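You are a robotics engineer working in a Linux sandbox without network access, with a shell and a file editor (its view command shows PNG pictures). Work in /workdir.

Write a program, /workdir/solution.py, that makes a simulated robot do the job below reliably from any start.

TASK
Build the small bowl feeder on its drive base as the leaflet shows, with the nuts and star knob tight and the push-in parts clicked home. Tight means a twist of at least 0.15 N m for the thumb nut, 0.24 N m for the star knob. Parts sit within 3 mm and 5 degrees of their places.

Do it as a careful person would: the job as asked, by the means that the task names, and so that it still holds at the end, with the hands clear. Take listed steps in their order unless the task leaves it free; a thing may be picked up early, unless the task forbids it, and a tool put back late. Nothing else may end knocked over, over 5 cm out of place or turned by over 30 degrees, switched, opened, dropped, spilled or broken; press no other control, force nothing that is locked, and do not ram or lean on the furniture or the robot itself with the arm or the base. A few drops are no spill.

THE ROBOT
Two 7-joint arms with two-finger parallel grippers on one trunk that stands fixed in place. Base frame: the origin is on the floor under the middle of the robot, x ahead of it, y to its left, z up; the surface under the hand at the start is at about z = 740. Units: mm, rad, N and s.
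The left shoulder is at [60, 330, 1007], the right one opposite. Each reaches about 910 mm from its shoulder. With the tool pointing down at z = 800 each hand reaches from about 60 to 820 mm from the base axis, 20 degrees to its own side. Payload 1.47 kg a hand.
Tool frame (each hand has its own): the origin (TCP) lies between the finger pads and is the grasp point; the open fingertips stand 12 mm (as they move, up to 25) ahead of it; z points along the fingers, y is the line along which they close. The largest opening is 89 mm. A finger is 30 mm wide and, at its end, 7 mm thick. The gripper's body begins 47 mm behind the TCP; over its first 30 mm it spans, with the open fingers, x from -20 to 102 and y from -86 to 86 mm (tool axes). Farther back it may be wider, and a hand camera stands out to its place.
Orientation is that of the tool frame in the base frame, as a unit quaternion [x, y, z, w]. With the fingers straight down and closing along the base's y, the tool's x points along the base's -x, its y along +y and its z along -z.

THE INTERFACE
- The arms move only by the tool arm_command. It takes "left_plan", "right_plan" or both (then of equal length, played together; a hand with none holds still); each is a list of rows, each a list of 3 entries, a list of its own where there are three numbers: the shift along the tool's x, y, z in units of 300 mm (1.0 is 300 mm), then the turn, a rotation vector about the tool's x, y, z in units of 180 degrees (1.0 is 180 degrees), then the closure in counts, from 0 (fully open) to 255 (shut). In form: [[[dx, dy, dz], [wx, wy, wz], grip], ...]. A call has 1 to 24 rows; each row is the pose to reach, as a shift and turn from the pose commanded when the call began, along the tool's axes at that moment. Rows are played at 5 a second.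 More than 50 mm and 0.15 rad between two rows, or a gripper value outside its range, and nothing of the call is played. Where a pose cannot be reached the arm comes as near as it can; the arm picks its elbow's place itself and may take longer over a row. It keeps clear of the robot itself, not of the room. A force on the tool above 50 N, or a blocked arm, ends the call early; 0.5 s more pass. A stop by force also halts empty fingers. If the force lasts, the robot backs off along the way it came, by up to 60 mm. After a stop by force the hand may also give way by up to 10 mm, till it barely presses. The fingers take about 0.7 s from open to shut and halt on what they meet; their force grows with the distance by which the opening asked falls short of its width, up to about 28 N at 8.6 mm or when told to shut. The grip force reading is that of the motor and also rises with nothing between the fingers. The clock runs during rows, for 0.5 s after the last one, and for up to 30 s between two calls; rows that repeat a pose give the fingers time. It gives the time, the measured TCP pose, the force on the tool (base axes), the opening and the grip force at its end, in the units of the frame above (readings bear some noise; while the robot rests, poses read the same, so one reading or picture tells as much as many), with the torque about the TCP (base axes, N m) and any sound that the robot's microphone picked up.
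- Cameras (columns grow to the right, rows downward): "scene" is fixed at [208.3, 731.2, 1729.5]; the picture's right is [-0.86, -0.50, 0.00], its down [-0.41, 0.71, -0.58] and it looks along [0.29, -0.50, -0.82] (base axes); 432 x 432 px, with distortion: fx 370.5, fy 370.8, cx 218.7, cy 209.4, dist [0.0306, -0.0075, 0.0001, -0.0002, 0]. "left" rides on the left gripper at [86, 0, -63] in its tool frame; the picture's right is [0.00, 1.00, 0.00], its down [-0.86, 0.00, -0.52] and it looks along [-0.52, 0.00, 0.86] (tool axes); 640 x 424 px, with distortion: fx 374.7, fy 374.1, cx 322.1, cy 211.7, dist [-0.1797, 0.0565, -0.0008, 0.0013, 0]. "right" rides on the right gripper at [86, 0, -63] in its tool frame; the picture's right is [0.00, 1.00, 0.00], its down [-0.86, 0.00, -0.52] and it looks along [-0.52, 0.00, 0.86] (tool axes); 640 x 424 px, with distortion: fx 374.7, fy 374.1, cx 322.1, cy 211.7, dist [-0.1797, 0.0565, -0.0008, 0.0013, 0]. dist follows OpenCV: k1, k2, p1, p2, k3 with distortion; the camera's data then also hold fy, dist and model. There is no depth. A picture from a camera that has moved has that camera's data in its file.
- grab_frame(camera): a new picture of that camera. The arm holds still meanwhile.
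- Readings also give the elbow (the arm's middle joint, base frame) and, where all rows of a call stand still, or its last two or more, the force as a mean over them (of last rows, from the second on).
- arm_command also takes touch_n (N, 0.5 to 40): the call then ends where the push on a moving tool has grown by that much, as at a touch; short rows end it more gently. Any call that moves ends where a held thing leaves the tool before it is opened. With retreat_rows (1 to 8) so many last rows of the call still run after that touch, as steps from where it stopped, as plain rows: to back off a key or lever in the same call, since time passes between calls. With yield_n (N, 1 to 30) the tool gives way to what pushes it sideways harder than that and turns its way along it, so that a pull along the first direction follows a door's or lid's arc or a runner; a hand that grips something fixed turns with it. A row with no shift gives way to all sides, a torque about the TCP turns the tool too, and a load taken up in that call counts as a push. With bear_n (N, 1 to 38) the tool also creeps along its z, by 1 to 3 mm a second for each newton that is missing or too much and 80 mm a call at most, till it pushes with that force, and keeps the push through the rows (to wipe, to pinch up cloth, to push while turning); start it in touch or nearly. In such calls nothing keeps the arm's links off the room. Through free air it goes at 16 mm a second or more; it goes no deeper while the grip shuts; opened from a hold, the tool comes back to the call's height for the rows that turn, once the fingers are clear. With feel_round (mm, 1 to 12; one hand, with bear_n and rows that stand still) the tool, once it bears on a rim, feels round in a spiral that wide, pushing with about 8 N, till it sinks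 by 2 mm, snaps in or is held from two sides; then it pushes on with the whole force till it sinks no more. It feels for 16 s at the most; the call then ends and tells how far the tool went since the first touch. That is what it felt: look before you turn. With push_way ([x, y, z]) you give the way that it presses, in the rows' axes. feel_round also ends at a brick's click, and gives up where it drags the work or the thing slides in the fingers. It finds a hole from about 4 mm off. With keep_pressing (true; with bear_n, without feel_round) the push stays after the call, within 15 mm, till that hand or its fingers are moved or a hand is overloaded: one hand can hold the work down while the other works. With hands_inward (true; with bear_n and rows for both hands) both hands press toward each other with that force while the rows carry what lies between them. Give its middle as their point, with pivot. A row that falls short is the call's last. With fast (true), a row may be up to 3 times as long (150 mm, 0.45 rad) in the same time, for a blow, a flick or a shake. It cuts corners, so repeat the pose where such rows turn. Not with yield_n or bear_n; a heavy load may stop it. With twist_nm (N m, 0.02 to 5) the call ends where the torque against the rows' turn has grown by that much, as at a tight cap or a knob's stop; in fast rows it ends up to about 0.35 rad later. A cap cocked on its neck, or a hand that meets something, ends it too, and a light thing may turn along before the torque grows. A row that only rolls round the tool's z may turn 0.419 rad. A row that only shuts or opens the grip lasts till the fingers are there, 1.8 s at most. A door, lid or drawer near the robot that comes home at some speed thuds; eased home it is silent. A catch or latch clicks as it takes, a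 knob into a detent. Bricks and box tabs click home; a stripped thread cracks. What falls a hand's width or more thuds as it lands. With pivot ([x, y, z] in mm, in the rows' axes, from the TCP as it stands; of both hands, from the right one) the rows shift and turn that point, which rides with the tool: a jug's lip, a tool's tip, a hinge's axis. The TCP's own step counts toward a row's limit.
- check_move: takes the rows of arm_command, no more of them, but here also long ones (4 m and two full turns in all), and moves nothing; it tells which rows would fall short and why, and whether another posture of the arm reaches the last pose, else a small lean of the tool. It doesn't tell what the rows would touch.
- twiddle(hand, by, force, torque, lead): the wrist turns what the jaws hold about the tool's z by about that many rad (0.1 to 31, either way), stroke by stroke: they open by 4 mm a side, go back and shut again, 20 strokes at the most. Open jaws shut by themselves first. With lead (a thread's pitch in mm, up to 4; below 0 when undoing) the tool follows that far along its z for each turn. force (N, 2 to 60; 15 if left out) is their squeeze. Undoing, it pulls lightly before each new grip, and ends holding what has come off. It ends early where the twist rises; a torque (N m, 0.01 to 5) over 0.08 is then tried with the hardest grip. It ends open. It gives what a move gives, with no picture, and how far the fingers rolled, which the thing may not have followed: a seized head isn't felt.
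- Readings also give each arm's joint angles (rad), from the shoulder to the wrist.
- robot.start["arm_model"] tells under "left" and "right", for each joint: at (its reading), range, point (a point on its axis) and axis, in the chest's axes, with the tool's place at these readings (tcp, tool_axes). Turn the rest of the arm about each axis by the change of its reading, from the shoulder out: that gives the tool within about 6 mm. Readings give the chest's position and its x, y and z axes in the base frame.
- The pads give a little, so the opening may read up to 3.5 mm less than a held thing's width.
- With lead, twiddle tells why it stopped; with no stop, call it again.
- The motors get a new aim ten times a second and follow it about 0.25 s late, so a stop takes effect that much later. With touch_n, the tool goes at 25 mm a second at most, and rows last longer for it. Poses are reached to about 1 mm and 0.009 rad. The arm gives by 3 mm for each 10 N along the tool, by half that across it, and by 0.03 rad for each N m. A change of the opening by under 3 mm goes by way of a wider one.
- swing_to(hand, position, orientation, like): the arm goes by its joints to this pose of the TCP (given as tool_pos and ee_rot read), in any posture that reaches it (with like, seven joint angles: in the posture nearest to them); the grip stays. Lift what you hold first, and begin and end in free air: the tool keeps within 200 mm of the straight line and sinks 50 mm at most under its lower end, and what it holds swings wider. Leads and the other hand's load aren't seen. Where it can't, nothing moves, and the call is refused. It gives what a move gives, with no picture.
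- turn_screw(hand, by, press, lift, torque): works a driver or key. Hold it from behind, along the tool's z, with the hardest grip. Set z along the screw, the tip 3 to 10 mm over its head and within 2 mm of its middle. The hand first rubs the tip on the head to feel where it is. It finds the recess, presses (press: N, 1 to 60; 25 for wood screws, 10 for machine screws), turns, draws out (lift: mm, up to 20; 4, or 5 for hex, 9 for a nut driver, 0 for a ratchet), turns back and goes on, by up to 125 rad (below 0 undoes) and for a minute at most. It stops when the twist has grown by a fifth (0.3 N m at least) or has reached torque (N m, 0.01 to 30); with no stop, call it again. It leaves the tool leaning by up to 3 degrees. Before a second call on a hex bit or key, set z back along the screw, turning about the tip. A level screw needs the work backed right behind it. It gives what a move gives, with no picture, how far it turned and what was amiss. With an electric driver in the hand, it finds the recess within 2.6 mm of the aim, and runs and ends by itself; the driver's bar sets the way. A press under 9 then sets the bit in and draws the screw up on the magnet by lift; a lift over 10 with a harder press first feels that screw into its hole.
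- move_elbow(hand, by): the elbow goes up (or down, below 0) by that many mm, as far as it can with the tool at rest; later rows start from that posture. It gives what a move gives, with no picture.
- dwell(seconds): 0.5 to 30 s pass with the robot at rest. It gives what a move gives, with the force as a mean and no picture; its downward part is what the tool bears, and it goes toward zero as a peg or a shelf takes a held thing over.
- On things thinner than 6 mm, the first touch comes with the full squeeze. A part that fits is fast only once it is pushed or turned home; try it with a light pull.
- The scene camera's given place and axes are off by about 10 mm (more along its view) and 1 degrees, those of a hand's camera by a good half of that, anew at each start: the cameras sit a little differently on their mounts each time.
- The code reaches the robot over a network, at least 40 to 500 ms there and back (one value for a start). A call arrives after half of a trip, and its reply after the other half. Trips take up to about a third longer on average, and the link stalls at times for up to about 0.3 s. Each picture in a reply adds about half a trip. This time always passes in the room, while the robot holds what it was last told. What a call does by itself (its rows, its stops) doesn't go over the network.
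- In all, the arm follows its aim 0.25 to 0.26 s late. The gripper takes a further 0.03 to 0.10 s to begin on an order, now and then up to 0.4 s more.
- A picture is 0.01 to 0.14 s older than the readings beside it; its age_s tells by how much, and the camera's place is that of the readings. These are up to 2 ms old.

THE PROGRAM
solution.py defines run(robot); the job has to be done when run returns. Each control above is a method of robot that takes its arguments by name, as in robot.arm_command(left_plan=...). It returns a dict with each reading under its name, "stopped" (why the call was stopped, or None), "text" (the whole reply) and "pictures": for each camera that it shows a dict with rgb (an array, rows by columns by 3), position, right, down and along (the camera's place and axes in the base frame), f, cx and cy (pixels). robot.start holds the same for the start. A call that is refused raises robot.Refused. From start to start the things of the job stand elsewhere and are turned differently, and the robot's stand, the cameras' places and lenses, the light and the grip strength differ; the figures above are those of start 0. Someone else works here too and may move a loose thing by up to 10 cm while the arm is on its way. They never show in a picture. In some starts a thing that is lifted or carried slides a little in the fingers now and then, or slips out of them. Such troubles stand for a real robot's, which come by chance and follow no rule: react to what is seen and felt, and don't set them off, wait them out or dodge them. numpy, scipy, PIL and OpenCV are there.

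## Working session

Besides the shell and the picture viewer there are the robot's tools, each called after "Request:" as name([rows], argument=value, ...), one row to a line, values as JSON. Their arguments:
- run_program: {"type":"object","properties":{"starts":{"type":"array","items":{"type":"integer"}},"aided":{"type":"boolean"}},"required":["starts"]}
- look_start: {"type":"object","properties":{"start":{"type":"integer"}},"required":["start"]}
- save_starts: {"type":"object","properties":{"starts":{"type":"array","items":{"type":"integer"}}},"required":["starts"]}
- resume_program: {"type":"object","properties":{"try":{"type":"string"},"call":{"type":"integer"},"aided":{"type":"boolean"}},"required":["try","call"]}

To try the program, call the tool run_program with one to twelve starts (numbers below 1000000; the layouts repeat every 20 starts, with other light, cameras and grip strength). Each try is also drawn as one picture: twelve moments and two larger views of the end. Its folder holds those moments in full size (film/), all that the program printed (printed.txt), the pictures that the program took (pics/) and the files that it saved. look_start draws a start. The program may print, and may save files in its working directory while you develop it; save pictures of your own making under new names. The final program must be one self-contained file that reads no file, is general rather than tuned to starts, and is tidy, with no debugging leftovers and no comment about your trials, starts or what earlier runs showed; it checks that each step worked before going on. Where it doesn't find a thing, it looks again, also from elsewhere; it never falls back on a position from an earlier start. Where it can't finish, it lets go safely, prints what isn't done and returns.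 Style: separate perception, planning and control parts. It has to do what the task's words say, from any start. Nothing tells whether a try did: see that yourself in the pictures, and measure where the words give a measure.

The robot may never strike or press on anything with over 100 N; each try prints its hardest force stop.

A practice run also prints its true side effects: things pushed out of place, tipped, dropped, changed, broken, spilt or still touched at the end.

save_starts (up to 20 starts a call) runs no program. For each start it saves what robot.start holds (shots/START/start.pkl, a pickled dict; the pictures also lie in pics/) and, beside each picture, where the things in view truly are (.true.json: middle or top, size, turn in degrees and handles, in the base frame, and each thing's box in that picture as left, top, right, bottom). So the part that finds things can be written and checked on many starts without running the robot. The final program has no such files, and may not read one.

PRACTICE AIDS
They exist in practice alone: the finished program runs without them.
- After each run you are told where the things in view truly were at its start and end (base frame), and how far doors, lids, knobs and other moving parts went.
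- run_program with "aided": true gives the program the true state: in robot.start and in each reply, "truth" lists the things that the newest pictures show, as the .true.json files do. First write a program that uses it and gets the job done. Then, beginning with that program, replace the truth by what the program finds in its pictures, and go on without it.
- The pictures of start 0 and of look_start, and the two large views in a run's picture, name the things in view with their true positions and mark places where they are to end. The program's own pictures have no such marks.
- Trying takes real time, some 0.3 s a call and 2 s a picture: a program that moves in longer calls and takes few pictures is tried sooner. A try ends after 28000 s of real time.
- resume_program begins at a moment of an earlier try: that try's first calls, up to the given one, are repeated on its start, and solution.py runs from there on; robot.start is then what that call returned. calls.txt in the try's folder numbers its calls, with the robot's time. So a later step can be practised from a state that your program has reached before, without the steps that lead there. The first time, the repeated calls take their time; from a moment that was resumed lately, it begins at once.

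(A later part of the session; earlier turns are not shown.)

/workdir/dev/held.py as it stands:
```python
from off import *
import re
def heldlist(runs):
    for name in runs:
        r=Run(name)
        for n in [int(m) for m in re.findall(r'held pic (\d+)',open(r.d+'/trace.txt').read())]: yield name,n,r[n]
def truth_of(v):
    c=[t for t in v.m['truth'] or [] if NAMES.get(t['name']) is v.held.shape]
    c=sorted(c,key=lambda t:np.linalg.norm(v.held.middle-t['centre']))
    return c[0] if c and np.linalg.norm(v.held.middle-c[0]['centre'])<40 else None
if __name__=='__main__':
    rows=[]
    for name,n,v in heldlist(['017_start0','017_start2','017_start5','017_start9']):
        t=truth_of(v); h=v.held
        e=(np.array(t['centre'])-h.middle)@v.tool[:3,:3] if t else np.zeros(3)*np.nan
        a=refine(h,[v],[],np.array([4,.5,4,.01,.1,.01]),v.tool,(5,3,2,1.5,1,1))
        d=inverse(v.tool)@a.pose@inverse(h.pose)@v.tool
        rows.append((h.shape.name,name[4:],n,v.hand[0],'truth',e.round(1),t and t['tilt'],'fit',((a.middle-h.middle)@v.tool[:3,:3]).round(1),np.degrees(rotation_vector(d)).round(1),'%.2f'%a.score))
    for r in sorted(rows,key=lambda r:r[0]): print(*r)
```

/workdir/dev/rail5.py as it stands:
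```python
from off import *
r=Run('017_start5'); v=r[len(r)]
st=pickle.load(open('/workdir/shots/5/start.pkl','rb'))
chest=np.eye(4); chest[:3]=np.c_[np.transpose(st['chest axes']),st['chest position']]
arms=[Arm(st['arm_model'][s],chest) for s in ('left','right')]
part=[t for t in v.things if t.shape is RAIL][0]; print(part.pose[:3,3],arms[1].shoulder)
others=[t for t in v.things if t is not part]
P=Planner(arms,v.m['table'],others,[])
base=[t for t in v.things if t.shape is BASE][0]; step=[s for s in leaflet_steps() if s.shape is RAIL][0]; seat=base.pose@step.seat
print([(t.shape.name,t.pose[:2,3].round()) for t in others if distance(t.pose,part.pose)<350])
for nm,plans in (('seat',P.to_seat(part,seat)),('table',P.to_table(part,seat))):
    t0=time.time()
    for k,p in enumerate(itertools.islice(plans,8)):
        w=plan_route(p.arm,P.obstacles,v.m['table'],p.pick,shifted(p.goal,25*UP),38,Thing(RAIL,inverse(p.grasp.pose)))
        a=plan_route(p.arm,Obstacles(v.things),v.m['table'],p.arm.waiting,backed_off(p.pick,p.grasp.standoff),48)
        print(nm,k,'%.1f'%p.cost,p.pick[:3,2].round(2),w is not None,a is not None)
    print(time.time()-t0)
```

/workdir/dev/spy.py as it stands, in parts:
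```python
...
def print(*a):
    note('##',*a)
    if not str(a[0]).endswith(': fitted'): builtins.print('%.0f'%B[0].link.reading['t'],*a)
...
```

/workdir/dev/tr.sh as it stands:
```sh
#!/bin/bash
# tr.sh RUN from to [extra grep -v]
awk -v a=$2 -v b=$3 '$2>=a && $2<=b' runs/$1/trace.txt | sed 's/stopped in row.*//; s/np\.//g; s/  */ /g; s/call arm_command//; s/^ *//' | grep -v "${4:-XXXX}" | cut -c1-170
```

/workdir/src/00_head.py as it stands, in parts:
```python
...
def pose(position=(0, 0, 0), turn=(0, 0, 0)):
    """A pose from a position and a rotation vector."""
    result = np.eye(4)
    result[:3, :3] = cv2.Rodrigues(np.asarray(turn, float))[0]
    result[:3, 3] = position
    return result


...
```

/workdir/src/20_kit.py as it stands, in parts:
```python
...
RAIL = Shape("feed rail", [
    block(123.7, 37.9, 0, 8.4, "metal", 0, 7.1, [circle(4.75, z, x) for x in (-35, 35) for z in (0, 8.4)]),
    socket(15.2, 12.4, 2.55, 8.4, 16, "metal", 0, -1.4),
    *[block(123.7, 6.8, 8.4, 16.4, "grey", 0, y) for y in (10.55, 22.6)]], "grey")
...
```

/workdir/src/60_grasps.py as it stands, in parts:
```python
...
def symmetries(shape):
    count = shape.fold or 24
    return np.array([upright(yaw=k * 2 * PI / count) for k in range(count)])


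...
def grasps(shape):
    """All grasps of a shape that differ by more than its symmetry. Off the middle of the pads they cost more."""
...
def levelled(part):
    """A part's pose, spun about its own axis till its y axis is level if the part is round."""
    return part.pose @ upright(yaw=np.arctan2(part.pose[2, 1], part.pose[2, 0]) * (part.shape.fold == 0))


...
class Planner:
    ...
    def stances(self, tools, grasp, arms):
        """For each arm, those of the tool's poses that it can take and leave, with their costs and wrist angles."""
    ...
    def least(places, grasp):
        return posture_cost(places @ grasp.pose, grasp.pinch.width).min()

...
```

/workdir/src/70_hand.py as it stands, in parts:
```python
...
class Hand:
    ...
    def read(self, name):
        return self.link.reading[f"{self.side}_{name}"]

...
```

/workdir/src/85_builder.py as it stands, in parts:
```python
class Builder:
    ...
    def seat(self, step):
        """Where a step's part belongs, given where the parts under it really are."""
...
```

```bash
cd /workdir && ls runs; ls runs/017_start0; cat runs/017_start0/printed.txt; dev/tr.sh 017_start0 0 3000 "seated\|twiddle" | head -260
```

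```text
002_start0
003_start0
004_start0
005_start9
006_start1
007_start0
007_start12
007_start2
007_start3
007_start5
007_start9
008_start1
009_start1
010_start1
011_start1
012_start1
013_start1
014_start1
015_start0
015_start1
015_start12
015_start2
015_start3
015_start5
015_start9
016_start0
016_start9
017_start0
017_start2
017_start5
017_start9
calls.txt
film
film.png
meta.pkl
pics
printed.txt
solution.py
trace.txt
328 relay: the relay did not find its seat; setting it down
446 relay: the relay did not find its seat; setting it down
564 relay: the relay did not find its seat; setting it down
688 relay: the relay did not find its seat; setting it down
807 relay: the relay did not find its seat; setting it down
917 relay: the relay did not find its seat; setting it down
1043 relay: the relay did not find its seat; setting it down
1164 relay: the relay did not find its seat; setting it down
1281 relay: the relay did not find its seat; setting it down
1394 relay: the relay did not find its seat; setting it down
1416 relay: the relay is not where it was; trying again
   found [ 361.7 -107.     0.4] tilt 0 yaw 30
2733 rail sensor: the left arm did not get through: out of reach; trying again
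2793 rail sensor: the rail sensor is not where it was; trying again
   found [437.4  34.9 186.7] tilt 9 yaw 91
2960 The feeder is built.
calls 1617 pics 138 real 4517 cpu 226
39 97 survey [ 260. -556. 984. 760.] base 0.43 leaflet 0.90 coil 0.71 bowl 0.70 plate 0.68 rack 0.58 cone 0.79 rail 0.73 pack 0.62 pack 0.60 switch 0.58 pack 0.57 knob 0.
39 97 pick speed knob [671. -87.4 0. ] tilt 0 yaw -0 left cost 1.8 grip 0.0 lean -15 -> -15 to [498.1 -14.7 46.2] tilt 0 yaw 120
41 132 confirm speed knob pic 15 [-0.2 0.3 -0. ] 0.55
46 139 gripped 23.6
48 142 held pic 16 [ 0. -0. -0.2] [ 0. -0. 0.] 0.48 726
52 147 feel 3 [ 0.2 -0. 10.9] F [-1.6, 0.4, -0.8] w 23.6 
57 152 feel 3 [ 1.1 -0. 12. ] F [-0.1, -1.2, 0.7] w 23.6 
62 158 feel 3 [ 0.6 0.4 11.4] F [-0.6, -0.1, -1.2] w 23.6 
67 163 feel 3 [-0.4 -0.1 10.7] F [0.6, 0.1, -0.5] w 23.6 
68 166  snap 
68 166 feel 5 [-0.4 0.5 0.6] F [1.4, -0.6, -1.5] w 23.6 latched
71 168 height 1.5 (0.6) 0.59
71 168 inspect [-0.1 0.5 0. ] angle 0.0 (True_, True_) latched
71 168 ## speed knob: fitted
71 168 pick fuse [ 317.6 -186.6 0. ] tilt 0 yaw 5 right cost 0.0 grip 0.0 lean 0 -> 0 to [543.1 -14.7 45.2] tilt 0 yaw 90
75 181 confirm fuse pic 18 [ 0. 0.3 -0. ] 0.58
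80 188 gripped 16.8
82 192 held pic 19 [-0. 0. -0.4] [ 0. 0. -0.] 0.37 329
86 197 feel 3 [0.1 0.7 9.1] F [0.3, -0.7, 0.4] w 16.8 
87 199 feel 5 [0.1 0.6 6.7] F [-0.5, 0.5, -0.4] w 16.8 
88 201 feel 8 [0.2 0.5 5.9] F [-1.0, 0.0, 0.9] w 16.8 
89 202 feel 12 [0.2 0.6 3.7] F [0.2, 0.3, -2.5] w 16.8 
90 204  snap 
90 204 feel 16 [0.2 1. 1.2] F [-5.0, -4.0, 9.8] w 16.8 latched
93 207 height 2.6 (1.2) 0.48
93 207 inspect [0.2 0.1 2.6] angle 0.0 (True_, False_) latched
97 220 feel 3 [ 0.4 -0.4 1.1] F [-0.9, -1.3, 1.0] w 0.0 latched
100 223 height -0.6 (2.6) 0.49
100 223 inspect [0.2 0.6 0. ] angle 0.0 (True_, True_) latched
100 223 ## fuse: fitted
100 223 pick relay [311.5 -55.2 0. ] tilt 0 yaw -80 left cost 0.3 grip 0.0 lean 0 -> 0 to [588.1 -14.6 45.6] tilt 0 yaw -180
103 233 confirm relay pic 22 [-0. 0.3 -0. ] 0.55
108 240 gripped 28.4
110 244 held pic 23 [ 0. -0. -1.9] [ 0. 0. -0.] 0.34 671
114 249 feel 3 [-0.2 -0. 8.2] F [0.0, 0.2, -0.7] w 28.4 
119 254 feel 3 [ 0.1 -0. 8.4] F [-3.1, -2.0, -1.4] w 28.4 
124 261 feel 3 [ 0.1 -0. 9.6] F [1.3, -1.1, -0.9] w 28.4 
129 266 feel 3 [-0.5 -0.2 8.6] F [0.3, -1.1, -1.3] w 28.4 
134 271 feel 3 [-1.3 -2.1 10.4] F [0.2, 1.0, -0.2] w 28.4 
139 276 feel 3 [-0.2 -0.1 10. ] F [-2.3, -0.3, 0.5] w 28.4 
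144 281 feel 3 [ 1.3 -0.3 10.2] F [0.8, -0.5, -0.1] w 28.4 
149 287 feel 3 [ 0.7 1.4 10.3] F [-0.7, 0.1, 1.9] w 28.4 
154 293 feel 3 [-0. -0.1 9.8] F [-1.0, -1.1, 0.6] w 28.4 
159 298 feel 3 [-0.1 -0.1 10. ] F [-0.4, -0.9, -1.4] w 28.4 
164 303 feel 3 [-0.9 1.5 10. ] F [0.6, 0.3, 0.0] w 28.4 
169 308 feel 3 [-2. -0.2 10.3] F [-1.2, 0.0, -0.1] w 28.4 
172 311 feel 3 [-1.8 -1.2 10.2] F [0.4, -0.2, 0.3] w 28.4 
177 316 feel 3 [-0.1 -1.9 10.2] F [0.5, 0.0, 0.1] w 28.4 
182 322 feel 3 [ 0.7 -1.4 10.4] F [-0.2, -0.2, 0.7] w 28.4 
187 327 feel 3 [ 1.7 -1.6 10.3] F [0.0, 0.1, 0.7] w 28.4 
188 328 ## relay: the relay did not find its seat; setting it down
190 333 held pic 24 [ 0. -0. 7.7] [ 0. 0. -0.] 0.30 639
191 336 feel 2.5 [-228. -181.1 -43.5] F [1.2, -0.3, 0.3] w 28.4 
194 338 set down [ 359.6 -196. 0. ] tilt 0 yaw 120 0.66 
194 338 pick relay [ 359.6 -196. 0. ] tilt 0 yaw 120 right cost 1.4 grip 0.0 lean 0 -> 0 to [588.1 -14.6 45.6] tilt 0 yaw 0
197 349 confirm relay pic 26 [ 0.5 -0.7 -0. ] 0.71
199 353 feel 5 [-226.8 -182. -44. ] F [-0.3, 0.0, 0.0] w 37.5 
203 357 gripped 28.1
205 361 held pic 27 [-0. -0. -0.8] [ 0. 0. -0.] 0.40 699
209 366 feel 3 [ 0.4 -0.4 7.6] F [-0.1, -0.4, -0.1] w 28.1 
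214 372 feel 3 [ 0.9 -0.1 7.7] F [-0.1, 0.3, -0.9] w 28.1 
219 377 feel 3 [1. 0.1 9.2] F [0.2, -3.0, 0.2] w 28.1 
224 382 feel 3 [0.3 0.1 7.7] F [1.3, -1.0, -1.8] w 28.1 
229 388 feel 3 [ 0.3 -0.2 8. ] F [3.4, 0.9, -1.0] w 28.1 
234 393 feel 3 [ 0.6 -0.1 7.6] F [0.7, 1.9, -0.2] w 28.1 
239 398 feel 3 [ 2.8 -0.1 9.6] F [0.0, -0.1, -1.0] w 28.1 
244 403 feel 3 [1. 0. 8.9] F [-2.3, -1.5, 0.1] w 28.1 
249 408 feel 3 [0.8 0.3 9.1] F [-1.5, -2.7, -0.3] w 28.1 
254 414 feel 3 [-0.4 2.1 9.7] F [1.3, 0.7, 0.1] w 28.1 
259 419 feel 3 [-2.2 1. 9.7] F [-0.1, 1.0, 0.2] w 28.1 
264 424 feel 3 [-1. 0. 9.5] F [0.3, 0.3, 0.6] w 28.1 
269 429 feel 3 [-1.8 -1.1 9.3] F [0.3, -0.3, -0.2] w 28.1 
274 434 feel 3 [ 0.4 -0.5 8.5] F [-0.6, 2.5, 0.7] w 28.1 
279 440 feel 3 [ 0.4 -0.1 8.6] F [0.3, 2.4, -0.3] w 28.1 
284 445 feel 3 [ 1.9 -0.9 9.4] F [0.0, -0.1, 0.8] w 28.1 
285 446 ## relay: the relay did not find its seat; setting it down
288 454 held pic 28 [-0. 0. 0.1] [ 0. 0. -0.] 0.42 699
289 457 feel 2.5 [-227.1 -181.7 -44.3] F [-0.7, -0.1, -0.5] w 28.1 
292 459 set down [ 360. -196.7 -0. ] tilt 0 yaw -150 0.65 
292 459 pick relay [ 360. -196.7 -0. ] tilt 0 yaw -150 right cost 0.4 grip 0.3 lean 0 -> 0 to [588.1 -14.6 45.6] tilt 0 yaw 0
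294 465 confirm relay pic 30 [ 0.1 0.8 -0. ] 0.70
295 468 feel 5 [-226.8 -181.9 -44.4] F [-0.1, 0.1, -1.1] w 30.9 
299 472 gripped 22.1
301 477 held pic 31 [ 0. 0. -0.4] [-0. 0. -0.] 0.38 636
305 482 feel 3 [-0.5 0.3 6.9] F [0.0, 0.4, -1.4] w 22.1 
310 488 feel 3 [ 1.1 -0.6 8.7] F [-0.1, 0.4, -0.6] w 22.1 
315 493 feel 3 [0.1 0.6 7.1] F [1.6, -0.4, -0.7] w 22.1 
320 499 feel 3 [0.1 0.5 6.4] F [1.2, 0.2, -0.5] w 22.1 
321 500 feel 5 [0. 0.4 6.3] F [0.9, 0.5, 0.5] w 22.1 
326 506 feel 3 [-0.7 0. 8.6] F [0.5, 0.7, -0.4] w 22.1 
331 511 feel 3 [-0.3 0.4 7.7] F [0.6, 0.8, -0.7] w 22.1 
336 516 feel 3 [ 2.2 -0.9 8.6] F [-0.2, 0.2, 1.2] w 22.1 
341 521 feel 3 [1.8 1. 8.6] F [0.0, 0.4, -0.3] w 22.1 
346 526 feel 3 [0. 2.5 8.9] F [-0.6, 0.2, 0.1] w 22.1 
351 532 feel 3 [0. 0.5 7.9] F [0.3, -0.8, -1.6] w 22.1 
356 537 feel 3 [-2.1 1.5 8.7] F [0.3, -0.4, 0.2] w 22.1 
361 542 feel 3 [-1.1 -0.1 8.6] F [3.4, -0.7, -1.6] w 22.1 
366 547 feel 3 [-0.7 -0.6 8.7] F [1.8, 1.9, 0.1] w 22.1 
371 553 feel 3 [-0.1 -1.6 8.8] F [0.2, 0.4, 0.7] w 22.1 
376 558 feel 3 [ 0.5 -1.4 8.6] F [-0.4, -0.5, 0.8] w 22.1 
381 563 feel 3 [ 1.7 -1.1 8.8] F [0.4, 0.7, -0.1] w 22.1 
382 564 ## relay: the relay did not find its seat; setting it down
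384 571 held pic 32 [ 0. -0. 0.3] [ 0. -0. -0.] 0.40 634
385 574 feel 2.5 [-227.8 -180.1 -45.2] F [0.0, 0.2, 0.4] w 22.1 
388 576 set down [ 360.3 -195.3 -0. ] tilt 0 yaw 120 0.61 
388 576 pick relay [ 360.3 -195.3 -0. ] tilt 0 yaw 120 left cost 0.4 grip 0.3 lean 0 -> 0 to [588.1 -14.6 45.6] tilt 0 yaw -180
391 587 confirm relay pic 34 [-0.1 -0.1 0. ] 0.63
392 590 feel 5 [-227.1 -180.9 -47.1] F [0.3, 0.0, 0.5] w 30.9 
396 594 gripped 22.4
398 598 held pic 35 [ 0. -0. -0.2] [-0. -0. 0.] 0.33 608
402 604 feel 3 [ 0.2 -0.3 6.8] F [0.6, 0.0, -1.0] w 22.4 
403 605 feel 5 [ 0.2 -0.3 6.5] F [-0.8, 0.3, 1.3] w 22.4 
408 610 feel 3 [-0.2 -0.1 7.9] F [-2.4, -0.2, -0.2] w 22.4 
413 616 feel 3 [-0.3 -0.2 7.2] F [2.1, -3.1, -0.5] w 22.4 
418 622 feel 3 [-0.2 -0.2 6.6] F [2.3, -3.6, -0.6] w 22.4 
419 623 feel 5 [-0.1 -0.3 6.4] F [0.2, -1.5, 0.9] w 22.4 
424 628 feel 3 [ 0. -0.4 8.2] F [2.1, 0.7, -1.0] w 22.4 
429 634 feel 3 [-0.3 -0.5 6.7] F [0.3, -0.9, -0.5] w 22.4 
430 635 feel 5 [-0.3 -0.5 6.4] F [0.9, 0.6, -0.9] w 22.4 
435 640 feel 3 [2.1 0.5 8.7] F [0.6, 0.7, -0.5] w 22.4 
440 646 feel 3 [1.2 0.7 8.7] F [-0.8, 0.4, 1.8] w 22.4 
445 651 feel 3 [0.7 1.9 8.6] F [0.7, -0.2, -0.1] w 22.4 
450 656 feel 3 [0.1 1.5 8.8] F [0.8, 0.7, 1.0] w 22.4 
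455 661 feel 3 [-1.5 1. 8.6] F [0.0, -0.8, 0.2] w 22.4 
460 667 feel 3 [-0.3 -0.4 7.2] F [2.5, -1.2, -0.4] w 22.4 
465 672 feel 3 [-0.4 -0.3 8.5] F [0.2, -0.2, -0.4] w 22.4 
470 677 feel 3 [-0.3 -2.1 8.7] F [-0.1, -0.5, 1.2] w 22.4 
475 682 feel 3 [ 0.9 -2.5 9. ] F [0.0, -0.1, -0.5] w 22.4 
480 688 feel 3 [ 1.8 -1.8 8.7] F [-1.1, 0.7, 0.0] w 22.4 
481 688 ## relay: the relay did not find its seat; setting it down
484 696 held pic 36 [ 0. -0. -0.7] [ 0. 0. -0.] 0.35 610
485 698 feel 2.5 [-228.4 -182.8 -45.1] F [-0.4, -0.7, -0.2] w 22.4 
488 700 set down [ 359.7 -196.5 0. ] tilt 0 yaw 30 0.72 
488 700 pick relay [ 359.7 -196.5 0. ] tilt 0 yaw 30 right cost 2.1 grip 0.0 lean 0 -> 0 to [588.1 -14.6 45.6] tilt 0 yaw -180
493 712 confirm relay pic 38 [-0.2 -0.2 -0. ] 0.59
494 715 feel 5 [-228.8 -182.5 -45.2] F [0.1, -0.2, -0.3] w 36.7 
498 719 gripped 28.2
500 723 held pic 39 [-0. -0. -1.9] [ 0. 0. -0.] 0.35 701
504 728 feel 3 [-0. -0.1 7.7] F [1.3, 0.6, -0.8] w 28.1 
509 733 feel 3 [ 0.1 -0.1 9.5] F [-1.0, 0.4, -0.5] w 28.1 
514 739 feel 3 [ 1.1 1.8 10.5] F [0.3, 0.4, 0.7] w 28.1 
519 744 feel 3 [-0.2 0.1 9.6] F [0.5, -0.2, -1.0] w 28.1 
524 749 feel 3 [-0.3 0. 8. ] F [1.2, -0.1, -0.6] w 28.1 
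529 754 feel 3 [-0. -0.3 9.9] F [-1.8, 2.7, -1.1] w 28.1 
534 760 feel 3 [0.3 0. 9.5] F [-4.2, -0.4, 0.7] w 28.1 
539 765 feel 3 [-0. 0.1 9.8] F [-3.1, -2.1, -0.3] w 28.1 
544 770 feel 3 [ 0.9 1.3 10.2] F [-0.5, -0.1, -0.8] w 28.1 
549 775 feel 3 [ 0.1 -0.1 9.2] F [1.1, -1.8, -1.8] w 28.1 
554 780 feel 3 [-1.9 0.7 10.2] F [-0.7, 0.1, 0.1] w 28.1 
559 785 feel 3 [-2.4 0.1 10.3] F [0.3, 0.3, 0.7] w 28.1 
564 790 feel 3 [-0.1 -0.3 8.1] F [2.4, 1.7, -1.3] w 28.1 
569 796 feel 3 [-1.6 -1.3 10.2] F [0.3, 0.7, 0.7] w 28.1 
574 801 feel 3 [ 0.3 -0.5 10.1] F [-0.8, 1.9, 0.8] w 28.1 
579 806 feel 3 [ 0.1 -0.6 9. ] F [-1.3, 1.6, -0.5] w 28.1 
580 807 ## relay: the relay did not find its seat; setting it down
582 813 held pic 40 [ 0. -0. 0.1] [ 0. -0. -0.] 0.38 701
583 816 feel 2.5 [-228.9 -180.8 -43.6] F [-0.5, 0.6, -0.5] w 28.1 
586 818 set down [ 358.9 -195.7 -0. ] tilt 0 yaw -150 0.66 
586 818 pick relay [ 358.9 -195.7 -0. ] tilt 0 yaw -150 right cost 2.4 grip 0.3 lean 0 -> 0 to [588.1 -14.6 45.6] tilt 0 yaw 0
588 824 confirm relay pic 42 [-0.1 0.4 -0. ] 0.69
590 828 feel 5 [-229.9 -180.8 -43.4] F [-0.1, 0.0, -0.3] w 30.8 
591 830 gripped 22.3
593 834 held pic 43 [ 0. -0. -1.3] [ 0. -0. -0.] 0.37 647
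597 839 feel 3 [-0.2 0. 9.6] F [0.0, -0.1, 0.2] w 22.3 
602 844 feel 3 [1.2 0.2 9.8] F [0.4, 0.4, -0.2] w 22.3 
607 849 feel 3 [-0.1 -0.2 9.3] F [1.3, -0.8, -0.4] w 22.3 
612 855 feel 3 [-0.2 0.2 7.7] F [1.3, -0.3, -1.4] w 22.3 
617 860 feel 3 [-0.1 0.1 7.4] F [1.0, 0.0, -1.1] w 22.3 
622 865 feel 3 [-0.2 -0.3 8.9] F [1.0, 0.3, -0.3] w 22.3 
627 870 feel 3 [2.2 0.1 9.7] F [-0.5, 0.7, -0.3] w 22.3 
632 875 feel 3 [1.5 1.5 9.7] F [0.9, 0.7, -0.8] w 22.3 
637 881 feel 3 [-0.3 2.2 9.6] F [-0.1, 0.2, 0.2] w 22.3 
642 886 feel 3 [-0.9 1.7 9.6] F [-0.3, -0.1, 0.1] w 22.3 
647 891 feel 3 [-2. 0.8 9.7] F [0.2, 0.4, 1.0] w 22.3 
652 896 feel 3 [-1.9 0.2 9.6] F [0.8, -0.3, 1.1] w 22.3 
657 901 feel 3 [-1.7 -0.9 9.8] F [-0.5, -0.6, -0.6] w 22.3 
662 906 feel 3 [-0.4 -1.9 9.6] F [0.1, -0.1, -0.2] w 22.3 
667 912 feel 3 [-0.2 -0.2 9.3] F [-1.2, 0.9, -0.7] w 22.3 
672 917 feel 3 [ 1.4 -2. 9.6] F [0.2, 0.1, 0.6] w 22.3 
673 917 ## relay: the relay did not find its seat; setting it down
675 924 held pic 44 [ 0. -0. -0.2] [ 0. 0. -0.] 0.39 650
676 927 feel 2.5 [-227.5 -180.2 -44.3] F [0.2, -0.4, 0.2] w 22.3 
679 929 set down [ 360.2 -195.2 -0. ] tilt 0 yaw 120 0.67 
679 929 pick relay [ 360.2 -195.2 -0. ] tilt 0 yaw 120 left cost 2.4 grip 0.3 lean 0 -> 0 to [588.1 -14.6 45.6] tilt 0 yaw -180
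682 939 confirm relay pic 46 [-0.2 0. 0. ] 0.68
684 943 feel 5 [-229.9 -181.8 -44. ] F [0.4, -0.9, 0.0] w 31.0 
688 947 gripped 21.8
690 952 held pic 47 [ 0. -0. -0.1] [-0. -0. -0.] 0.40 606
694 956 feel 3 [-0.2 -0.7 6.6] F [0.8, -2.7, -1.1] w 21.8 
695 958 feel 5 [-0.3 -0.7 6.2] F [1.9, -2.5, -0.9] w 21.8 
700 963 feel 3 [ 1.7 -0.1 8.4] F [0.1, -1.1, 0.3] w 21.8 
705 969 feel 3 [-0.2 -0.8 6.2] F [2.1, -2.7, -0.8] w 21.8 
706 970 feel 5 [-0.1 -0.9 5.9] F [1.0, -0.7, 1.4] w 21.8 
711 976 feel 3 [-1.8 0.5 8.4] F [0.2, 0.0, 1.0] w 21.8 
716 981 feel 3 [-1.5 -0.2 8.5] F [0.7, 0.1, 0.6] w 21.8 
721 986 feel 3 [-0.2 -0.7 7.8] F [0.5, 0.2, -0.4] w 21.8 
726 991 feel 3 [2.4 0.1 8.5] F [0.4, -0.8, -0.6] w 21.8 
731 997 feel 3 [1.3 1.3 8.4] F [1.1, 0.1, 1.2] w 21.8 
736 1002 feel 3 [1.5 1.6 8.4] F [-0.1, 0.0, 1.6] w 21.8 
741 1007 feel 3 [-1.3 0.2 8.4] F [0.1, -1.5, 0.1] w 21.8 
746 1012 feel 3 [-2.2 0.8 8.4] F [0.1, 0.2, 0.3] w 21.8 
751 1018 feel 3 [-2.4 -0.6 8.3] F [0.5, 0.1, 0.2] w 21.8 
756 1023 feel 3 [ 0. -0.8 6.9] F [0.7, -0.5, -0.7] w 21.8 
757 1025 feel 5 [-0.3 -0.9 6.4] F [1.0, 0.6, -0.4] w 21.8 
762 1030 feel 3 [-0.4 -0.8 6.4] F [0.5, 0.3, -0.9] w 21.8 
763 1032 feel 5 [-0.2 -0.6 6.1] F [2.8, 0.4, -0.2] w 21.8 
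768 1037 feel 3 [ 0.8 -3. 8.4] F [0.6, 0.0, 0.2] w 21.8 
773 1042 feel 3 [ 1.7 -1.9 8.5] F [0.7, 0.4, 0.8] w 21.8 
774 1043 ## relay: the relay did not find its seat; setting it down
777 1051 held pic 48 [-0. -0. -0.2] [-0. -0. -0.] 0.42 606
778 1054 feel 2.5 [-227.9 -181.4 -45.8] F [0.7, 0.7, -0.6] w 21.8 
781 1056 set down [ 360.6 -196.6 -0. ] tilt 0 yaw 31 0.71 
781 1056 pick relay [ 360.6 -196.6 -0. ] tilt 0 yaw 31 left cost 3.3 grip 0.0 lean 0 -> 0 to [588.1 -14.6 45.6] tilt 0 yaw 0
785 1066 confirm relay pic 50 [ 0.5 -0. -0. ] 0.46
787 1070 feel 5 [-227.2 -181.8 -47.3] F [-0.2, 0.6, -0.2] w 36.9 
791 1074 gripped 28.0
793 1078 held pic 51 [ 0. 0. -0.9] [ 0. 0. -0.] 0.34 664
797 1084 feel 3 [0.6 0. 7. ] F [0.6, -0.2, -1.0] w 28.0 
802 1089 feel 3 [0.8 0. 6.7] F [0.7, -0.2, -1.4] w 28.0 
803 1090 feel 5 [ 0.8 -0.1 6.8] F [-0.9, 0.0, 0.1] w 28.0 
808 1096 feel 3 [0.8 0.1 8.1] F [0.2, -0.4, -1.3] w 28.0 
813 1101 feel 3 [0.7 0. 8.2] F [0.5, 0.2, -0.9] w 28.0 
818 1106 feel 3 [0.7 0. 8.9] F [2.3, -0.1, -1.1] w 28.0 
823 1111 feel 3 [0.7 0.1 7.3] F [0.2, -0.3, -0.3] w 28.0 
828 1116 feel 3 [0.8 0.2 7.2] F [-0.5, -0.7, -0.9] w 28.0 
833 1122 feel 3 [ 1.1 -0.2 8.5] F [-1.8, -1.6, -1.2] w 28.0 
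838 1127 feel 3 [1.1 1.6 9.4] F [-0.7, 0.7, 0.8] w 28.0 
843 1132 feel 3 [0.3 2.4 9.3] F [-0.5, 0.9, 1.0] w 28.0 
848 1138 feel 3 [-1.3 1.1 9.3] F [0.5, -0.4, -0.7] w 28.0 
853 1142 feel 3 [-1.5 -0.3 9.2] F [0.6, -0.4, 1.1] w 28.0 
858 1148 feel 3 [-1.6 -1.9 9.2] F [-0.1, 0.5, 0.0] w 28.0 
863 1153 feel 3 [-1. -2.1 9.1] F [0.0, -0.7, 1.2] w 28.0 
868 1158 feel 3 [ 1.1 -2.1 9.3] F [0.6, -0.1, 0.2] w 28.0 
873 1164 feel 3 [ 0.8 -0.2 8.1] F [-1.7, 2.1, -1.2] w 28.0 
874 1164 ## relay: the relay did not find its seat; setting it down
876 1171 held pic 52 [ 0. -0. 1.] [-0. -0. -0.] 0.39 660
877 1174 feel 2.5 [-227.7 -180.7 -44.6] F [-0.2, -0.7, 0.3] w 28.0 
880 1176 set down [ 360.5 -195.5 0. ] tilt 0 yaw 120 0.54 
880 1176 pick relay [ 360.5 -195.5 0. ] tilt 0 yaw 120 left cost 4.1 grip 0.0 lean 0 -> 0 to [588.1 -14.6 45.6] tilt 0 yaw -180
882 1182 confirm relay pic 54 [0.1 0.2 0. ] 0.57
883 1185 feel 5 [-227.2 -180.4 -46.1] F [0.9, -0.1, -0.3] w 37.1 
887 1189 gripped 28.0
889 1193 held pic 55 [-0. 0. -0.1] [-0. 0. -0.] 0.35 662
893 1198 feel 3 [-1. -0.2 7.5] F [-0.7, 0.2, -0.7] w 28.0 
898 1204 feel 3 [ 1. -0.1 8.4] F [0.0, -0.3, -0.7] w 28.0 
903 1209 feel 3 [0.6 1. 8.3] F [0.0, -1.2, 0.1] w 28.0 
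908 1214 feel 3 [-1.1 -0.3 7.3] F [-2.3, -0.2, -1.2] w 28.0 
913 1220 feel 3 [-1.3 0. 6.8] F [0.5, -0.5, 0.0] w 28.0 
914 1221 feel 5 [-1.3 -0.1 6.4] F [-0.1, -0.4, -0.8] w 28.0 
919 1226 feel 3 [ 0.3 -1.5 8.6] F [0.6, 0.3, -0.2] w 28.0 
924 1231 feel 3 [ 1.8 -0.2 8.4] F [-0.4, 0.0, 1.0] w 28.0 
929 1237 feel 3 [0.5 1. 8.4] F [-0.4, -0.5, 0.0] w 28.0 
934 1242 feel 3 [0.5 2.2 8.5] F [0.2, 0.0, 0.9] w 28.0 
939 1247 feel 3 [-0.6 2.3 8.6] F [0.9, 0.5, -0.5] w 28.0 
944 1252 feel 3 [-1.7 1.2 8.6] F [-0.1, -1.3, 0.8] w 28.0 
949 1258 feel 3 [-1.3 -0.4 6.2] F [0.8, -0.5, -1.5] w 28.0 
950 1259 feel 5 [-1.3 -0.4 6.1] F [1.3, 0.2, -0.1] w 28.0 
955 1264 feel 3 [-1.6 -0.2 8.3] F [2.1, 0.3, -0.9] w 28.0 
960 1270 feel 3 [-0.2 -2.5 8.5] F [0.3, 0.4, 0.3] w 28.0 
965 1275 feel 3 [ 1. -1.1 8.5] F [-0.7, -0.8, 1.1] w 28.0 
```

```bash
cd /workdir && sed -n 1,40p dev/dims2.py | cut -c1-330; cd dev; OMP_NUM_THREADS=1 python - <<'E'
exec(open('rail5.py').read().split("for nm,plans")[0])
picks=levelled(part)@symmetries(RAIL)
opts=sorted([(g.cost+P.least(picks,g)+P.least(seat[None],g),k) for k,g in enumerate(grasps(RAIL)) if g.pose[2,2]<-.2])
opts=[o for o in opts if np.isfinite(o[0])]; print(len(opts))
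n=0; t0=time.time()
for c,k in opts:
    g=grasps(RAIL)[k]
    if not g.possible: continue
    n+=1
    s=P.stances(picks@g.pose,g,arms); e=P.stances(seat[None]@g.pose,g,arms)
    if any(s.values()): print(n,'%.1f'%c,[len(x) for x in s.values()],[len(x) for x in e.values()])
    if n>130: break
print(n,time.time()-t0)
E
```

```text
from held import *
RUNS=sys.argv[1].split(',')
def chamfered(l,w,z,c):
    return np.array([[l/2,w/2-c,z],[l/2-c,w/2,z],[-l/2+c,w/2,z],[-l/2,w/2-c,z],[-l/2,-w/2+c,z],[-l/2+c,-w/2,z],[l/2-c,-w/2,z],[l/2,-w/2+c,z]])
M={
'relay':(dict(l=21.7,w=27.6,lf=21.7,wf=27.6,f=8,h=35.7,z0=0.),lambda l,w,lf,wf,f,h,z0:[block(lf,wf,z0,f,'dark'),block(l,w,f,h,'blue')]),
'rail sensor':(dict(l=15.5,w=11.6,h=29.8,r=2.0,z0=0.),lambda l,w,h,r,z0:[block(l,w,z0,h,'orange',holes=[circle(r,h,sides=12)])]),
'fuse':(dict(r0=5.5,f=13,r=8.2,rt=8.0,h=27,z0=0.),lambda r0,f,r,rt,h,z0:[drum(r0,z0,f,'metal'),drum(r,f,h,'red',top=rt)]),
'speed knob':(dict(r=11.6,f=15.8,h=17,rt=10.4,z0=0.),lambda r,f,h,rt,z0:[drum(r,z0,f,'yellow',foot_bore=3.7),drum(r,f,h,'yellow',top=rt)]),
'thumb nut':(dict(r0=6.6,f=4.4,r=10.7,h=14.9,b=3.6,z0=0.),lambda r0,f,r,h,b,z0:[drum(r0,z0,f,'brass',foot_bore=3.6),drum(r,f,h,'brass',bore=b)]),
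'rail pillar':(dict(r=8,f=165.8,r1=3.85,h=177.6),lambda r,f,r1,h:[drum(r,0,f,'grey'),drum(r1,f,h,'grey',sides=12)]),
'square post':(dict(w=13.6,h=180),lambda w,h:[block(w,w,0,h,'dark')]),
'star knob':(dict(r0=8.6,f=16.5,r1=17.2,d1=1.3,r2=17.2,d2=1.3,g=26.8,r3=14.9,d3=1.2,h=29.4),lambda r0,f,r1,d1,r2,d2,g,r3,d3,h:[drum(r0,0,f,'brass',foot_bore=4.5),Lobed(lobes(r1,d1,f),lobes(r2,d2,g),'dark',True),Lobed(lobes(r2,d2,g),lobes(r3,d3,h),'dark',True)]),
'magnet coil':(dict(R=24,f=2.2,r=21.8,g=53.4,h=55.6,b=11.8),lambda R,f,r,g,h,b:[drum(R,0,f,'metal',foot_bore=b,sides=32),drum(r,f,g,'orange',sides=32),drum(R,g,h,'metal',bore=b,sides=32)]),
'centre cone':(dict(R=26,f=7.5,h=11.7,t=11.2,b=4.6),lambda R,f,h,t,b:[drum(R,0,f,'cream',foot_bore=b,sides=32),drum(R,f,h,'cream',top=t,bore=b,sides=32)]),
'spring pack':(dict(l=33.1,w=21.5,f=22,t=5.8,bw=19,x0=-6.7,x1=6.9,g=62.5,hl=21.7,hw=21.7,hh=76,hx=7.1,r=2.85,h=96.3),lambda l,w,f,t,bw,x0,x1,g,hl,hw,hh,hx,r,h:[block(l,w,0,f,'metal'),Solid(oblong(t,bw,f,x0),oblong(t,bw,g,x1),'blue'),block(hl,hw,g,hh,'metal',hx),drum(r,hh,h,'metal',hx,sides=12)]),
'armature plate':(dict(aw=20.7,t=7.9,er=12.4,ex=52.4,b=4.05,R=30.9,r=18.8,g=31.9,hr=11.4,hh=39.8,sr=3.9,h=65.8),lambda aw,t,er,ex,b,R,r,g,hr,hh,sr,h:[*thrice(block(18,aw,0,t,'red',37),drum(er,0,t,'red',ex,bore=b,foot_bore=b)),drum(R,0,t,'red',sides=32),drum(r,t,g,'red'),Solid(circle(hr,g,sides=6,start=.134),circle(hr,hh,sides=6,
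'level switch':(dict(w=27.5,f=22.5,h=44,al=50.5,aw=5.8,a0=36.2,a1=39.6,pt=2.4,pw=22.1,p0=1.2,p1=37.3,px=65.4),lambda w,f,h,al,aw,a0,a1,pt,pw,p0,p1,px:[block(w,w,0,f,'green',holes=[oblong(14.75,14.75,0)]),block(w,w,f,h,'green'),block(al,aw,a0,a1,'grey',39),block(pt,pw,p0,p1,'metal',px)]),
}
obs={k:[] for k in M}
for name in RUNS:
    r=Run(name); tr=open(r.d+'/trace.txt').read()
    for n,d,sc in re.findall(r'held pic (\d+) \[(.*?)\].*\] (\S+)',tr):
        v=r[int(n)]
        if v.held.shape.name in obs and np.abs(np.array(d.split(),float)).max()<1.8 and float(sc)>0.25 and not 'setting it down' in tr[:tr.index('held pic '+n)].split('\n')[-2]:
            obs[v.held.shape.name].append((v,v.held.pose,[t for t in v.things if t.fitted or t.shape is BASE],np.array([.35,.35,.25,.008,.008,.01])))
    for nm,n in re.findall(r'confirm (.*?) pic (\d+)',tr):
        v=r[int(n)]
        if nm in obs:
            t=min([t for t in v.things if t.shape.name==nm],key=lambda t:np.linalg.norm(t.middle-v.tool[:3,3]))
            if t.standing: t=refine(t,[v],[]); obs[nm].append((v,t.pose,[o for o in v.things if o.shape is RACK],np.array([.5,.5,.1,.002,.002,.02])))
for k,(p,f) in M.items():
    O=obs[k][-40:]; P0=np.array(list(p.values()),float); P=P0.copy(); fold=BYNAME[k].fold; D=[np.zeros(6) for o in O]
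    for it,doubt in enumerate((2.5,2,2,1.5,1.5,1.2,1.2,1,1)):
        sh=Shape(k,f(*P),'red',fold); E=sh.edges; dE=[(Shape(k,f(*(P+.01*e)),'red',fold).edges-E)[:,:6]/.01 for e in np.eye(len(P))]
        H=np.diag(1/np.full(len(P),.7)**2); g=-(P-P0)/.7**2; keep=[]; sc=[]
        for i,(v,T,oth,lw) in enumerate(O):
            c=pose(sh.centre*[0,0,1]); th=Thing(sh,T@c@pose(D[i][:3],D[i][3:])@inverse(c)); ms=match_edges(th,[v],oth,doubt)
            if not ms: continue
            m=ms[0]; loc=place(inverse(th.pose),m.points); a,b=E[:,:3],E[:,3:6]
[ 782.29 -137.65  740.  ] [  60.13 -329.98 1007.  ]
[('rack', array([ 565., -260.])), ('speed knob', array([448., -64.])), ('fuse', array([494., -65.])), ('relay', array([538., -65.])), ('square post', array([ 565., -320.]))]
120
79 4.2 [0, 1] [1, 1]
80 4.2 [0, 1] [1, 1]
83 4.2 [0, 1] [1, 1]
84 4.2 [0, 1] [1, 1]
95 5.3 [0, 1] [1, 1]
96 5.3 [0, 1] [1, 1]
99 6.5 [0, 1] [1, 1]
100 6.5 [0, 1] [0, 0]
103 6.8 [0, 1] [1, 1]
104 6.8 [0, 1] [0, 0]
107 7.1 [0, 1] [1, 1]
108 7.1 [0, 1] [1, 1]
110 9.0 [0, 1] [1, 1]
112 9.3 [0, 1] [1, 1]
114 9.6 [0, 1] [1, 1]
120 9.19638705253601
```

```bash
cd /workdir && dev/tr.sh 017_start0 2640 3000 "seated\|twiddle" | cut -c1-140 | head -70; echo; grep -A14 "pick rail sensor" runs/017_start2/trace.txt | sed 's/stopped in row.*//; s/np\.//g; s/  */ /g; s/call arm_command//; s/^ *//' | cut -c1-140
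```

```text
1448 2644 gripped 37.7
1451 2653 held pic 113 [-0. -0. 0.9] [-0. -0. -0.] 0.55 2290
1455 2659 feel 3 [ 0.4 -0.4 1.6] F [-1.3, 1.1, -3.7] w 37.7 
1456 2661 feel 8 [ 0.4 -0.8 -1.5] F [-0.7, 1.1, -2.9] w 37.7 
1459 2663 height -0.7 (-1.5) 0.66
1459 2663 inspect [ 0.3 0.7 -0. ] angle 0.1 (True_, True_) 
1459 2663 ## feed rail: fitted
1459 2663 pick rail sensor [ 681.8 -254.1 0. ] tilt 0 yaw 108 right cost 2.7 grip 0.3 lean 15 -> 15 to [437.7 34.9 186.2] tilt 0 yaw -90
1461 2671 confirm rail sensor pic 115 [ 0.7 -0.7 0. ] 0.57
1466 2678 gripped 16.0
1469 2685 held pic 116 [-0.1 0. -0.3] [ 0. -0. -0.] 0.29 382
1473 2691 feel 3 [ 0.2 -0.9 4.1] F [1.0, 0.5, -0.1] w 16.0 
1474 2693  snap 
1474 2693 feel 5 [-0.4 -0.3 -0.8] F [-0.4, -0.4, 1.0] w 16.0 latched
1475 2694 feel 8 [-0.3 -0.1 -0.8] F [-2.2, -2.8, 6.9] w 16.0 latched
1478 2697 height 2.6 (-0.8) 0.45
1478 2697 inspect [ 0.3 -0.7 2.6] angle 0.8 (True_, False_) latched
1478 2697 pick rail sensor [436.3 34.9 188.8] tilt 0 yaw -91 left cost 0.0 grip 0.0 lean 0 -> 0 to [436.8 34.8 186.2] tilt 0 yaw 90
1481 2707 confirm rail sensor pic 118 [ 3.4 -2.2 -0. ] 0.58
1487 2715 gripped 12.5
1489 2716 held pic 119 [-0. 0. 1.6] [-0. 0. 0.] 0.22 346
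1493 2722 feel 3 [-0. -0.2 2.8] F [1.4, -3.0, -4.3] w 12.0 
1494 2723 feel 8 [-0.1 -0.3 2.6] F [0.9, -2.4, -3.6] w 12.0 
1495 2725 feel 12 [-0.2 -0.5 2.5] F [0.2, -1.1, -1.5] w 12.0 
1496 2727 feel 16 [-0.4 -0.6 2.4] F [-2.5, -0.6, 10.3] w 12.0 
1497 2729 feel 20 [ 0.1 -0.8 2.3] F [-8.2, 5.8, 25.9] w 12.0 
1499 2733 ## rail sensor: the left arm did not get through: out of reach; trying again
1499 2733 pick rail sensor [437.3 34. 188.5] tilt 1 yaw 90 left cost 0.1 grip 0.0 lean -1 -> 0 to [436.8 34.8 186.2] tilt 0 yaw 90
1501 2735 confirm rail sensor pic 120 [ 0.9 -0.3 0. ] 0.63
1506 2742 gripped 12.1
1508 2744 held pic 121 [-0. 0. 0.8] [-0. 0. 0.] 0.19 349
1511 2748  pop 
1512 2749 feel 3 [-0.4 1.5 8.9] F [0.8, -0.3, 0.1] w 12.1 
1517 2754 feel 3 [0.8 0.5 9.1] F [-1.4, -1.4, -0.3] w 12.1 
1522 2759 feel 3 [-0.1 0.8 8.8] F [0.7, 0.8, 0.4] w 12.1 
1527 2765 feel 3 [-0. 1.1 8.6] F [1.0, 0.0, -0.3] w 12.1 
1532 2771  snap 
1532 2771 feel 3 [-1.3 -1. 2.2] F [1.4, -2.4, -2.4] w 12.1 latched
1533 2772 feel 8 [-1.2 -1.1 2.2] F [0.7, -0.4, -1.4] w 12.1 latched
1534 2775 feel 12 [-1.2 -1.1 2.2] F [0.1, -0.4, -1.8] w 12.1 latched
1535 2776 feel 16 [-1.1 -1.3 2.2] F [-1.8, 1.1, 11.1] w 12.1 latched
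1536 2779  pop 
1536 2779 feel 20 [-0.5 -1.2 2.9] F [1.4, 0.6, -0.3] w 12.1 
1537 2780  snap 
1539 2781 height 2.6 (2.9) 0.25
1539 2781 inspect [ 0.6 -2.8 2.6] angle 2.4 (False_, False_) latched
1539 2781 pick rail sensor [434.2 34.6 188.8] tilt 0 yaw 92 right cost 1.5 grip 0.0 lean 0 -> 0 to [ 440. -176. 0.] tilt 0 yaw -120
1542 2793 ## rail sensor: the rail sensor is not where it was; trying again
1542 2793 relocate rail sensor pic 124 [434.2 34.6 188.8] tilt 0 yaw 92
1553 2817 identify rail sensor [437.4 35.5 186.6] tilt 8 yaw 90 0.57
1553 2817 identify rail sensor [496.7 147.4 96.3] tilt 131 yaw -77 0.22
1553 2817 identify rail sensor [482.2 138. 107.8] tilt 129 yaw -166 0.21
1553 2817 identify rail sensor [473.1 130.1 117.2] tilt 155 yaw -143 0.21
1553 2817 identify rail sensor [442. 47. 212.3] tilt 130 yaw -42 0.29
1560 2857 identify rail sensor [437.4 34.9 186.7] tilt 9 yaw 91 0.58
1560 2857 relocated rail sensor [437.4 34.9 186.7] tilt 9 yaw 91 pic 129
1560 2857 pick rail sensor [437.4 34.9 186.7] tilt 9 yaw 91 left cost 1.4 grip 0.0 lean -9 -> 0 to [438. 35.6 186.2] tilt 0 yaw 90
1562 2868 confirm rail sensor pic 130 [ 0.1 0.1 -0. ] 0.56
1567 2875 gripped 11.9
1568 2876  pop 
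1569 2876 held pic 131 [ 0. -0. -0.4] [-0. 0. 0.] 0.32 349
1573 2882  snap 
1573 2882 feel 3 [-0.5 -0.3 0.1] F [-1.1, 0.0, -1.1] w 11.9 latched
1574 2883 feel 8 [-0.7 -0.2 -0.3] F [-0.8, -1.2, 3.1] w 11.9 latched
1577 2886 height 0.1 (-0.3) 0.38
1577 2886 inspect [-0.1 1.4 -0. ] angle 1.4 (True_, True_) latched
1577 2886 ## rail sensor: fitted
1577 2886 pick square post [ 615.2 -269.6 4. ] tilt 0 yaw -0 right cost 0.1 grip 0.0 lean 0 -> 0 to [565. 50.3 12. ] tilt 0 yaw -90
1580 2894 confirm square post pic 133 [-0.4 0.5 -0. ] 0.78
1585 2902 gripped 13.9

1480 2872 pick rail sensor [723.5 -87.4 -0. ] tilt 0 yaw -104 right cost 0.3 grip 0.0 lean 0 -> 0 to [387.5 -64.9 186.2] tilt 0 yaw 90
1483 2884 confirm rail sensor pic 127 [ 0.1 -0.4 0. ] 0.63
1488 2891 gripped 11.7
1491 2898 held pic 128 [-0. 0. 1.3] [ 0. -0. 0.] 0.53 394
1491 2898 seated feed rail pic 128 [ 0.1 -0.4 -0. ] 0.71 1437
1495 2904  snap 
1495 2904 feel 3 [-0.7 0.3 -0.3] F [-0.4, -0.1, 1.3] w 11.7 latched
1496 2906 feel 8 [-0.5 0.3 -0.3] F [-2.4, -0.7, 5.5] w 11.7 latched
1499 2908 height 0.3 (-0.3) 0.68
1499 2908 seated rail sensor pic 129 [0.2 0.2 0. ] 0.68 234
1499 2908 seated feed rail pic 129 [ 0.2 0.3 -0. ] 0.71 1736
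1499 2908 inspect [ 0.3 0.9 -0. ] angle 2.1 (True_, True_) latched
1499 2908 ## rail sensor: fitted
1499 2908 pick square post [ 565.1 -369.8 4. ] tilt 0 yaw -0 right cost 0.1 grip 0.0 lean 0 -> 0 to [514.9 -49.8 12. ] tilt 0 yaw 90
1501 2913 confirm square post pic 130 [ 0.1 -0.4 0. ] 0.84
```

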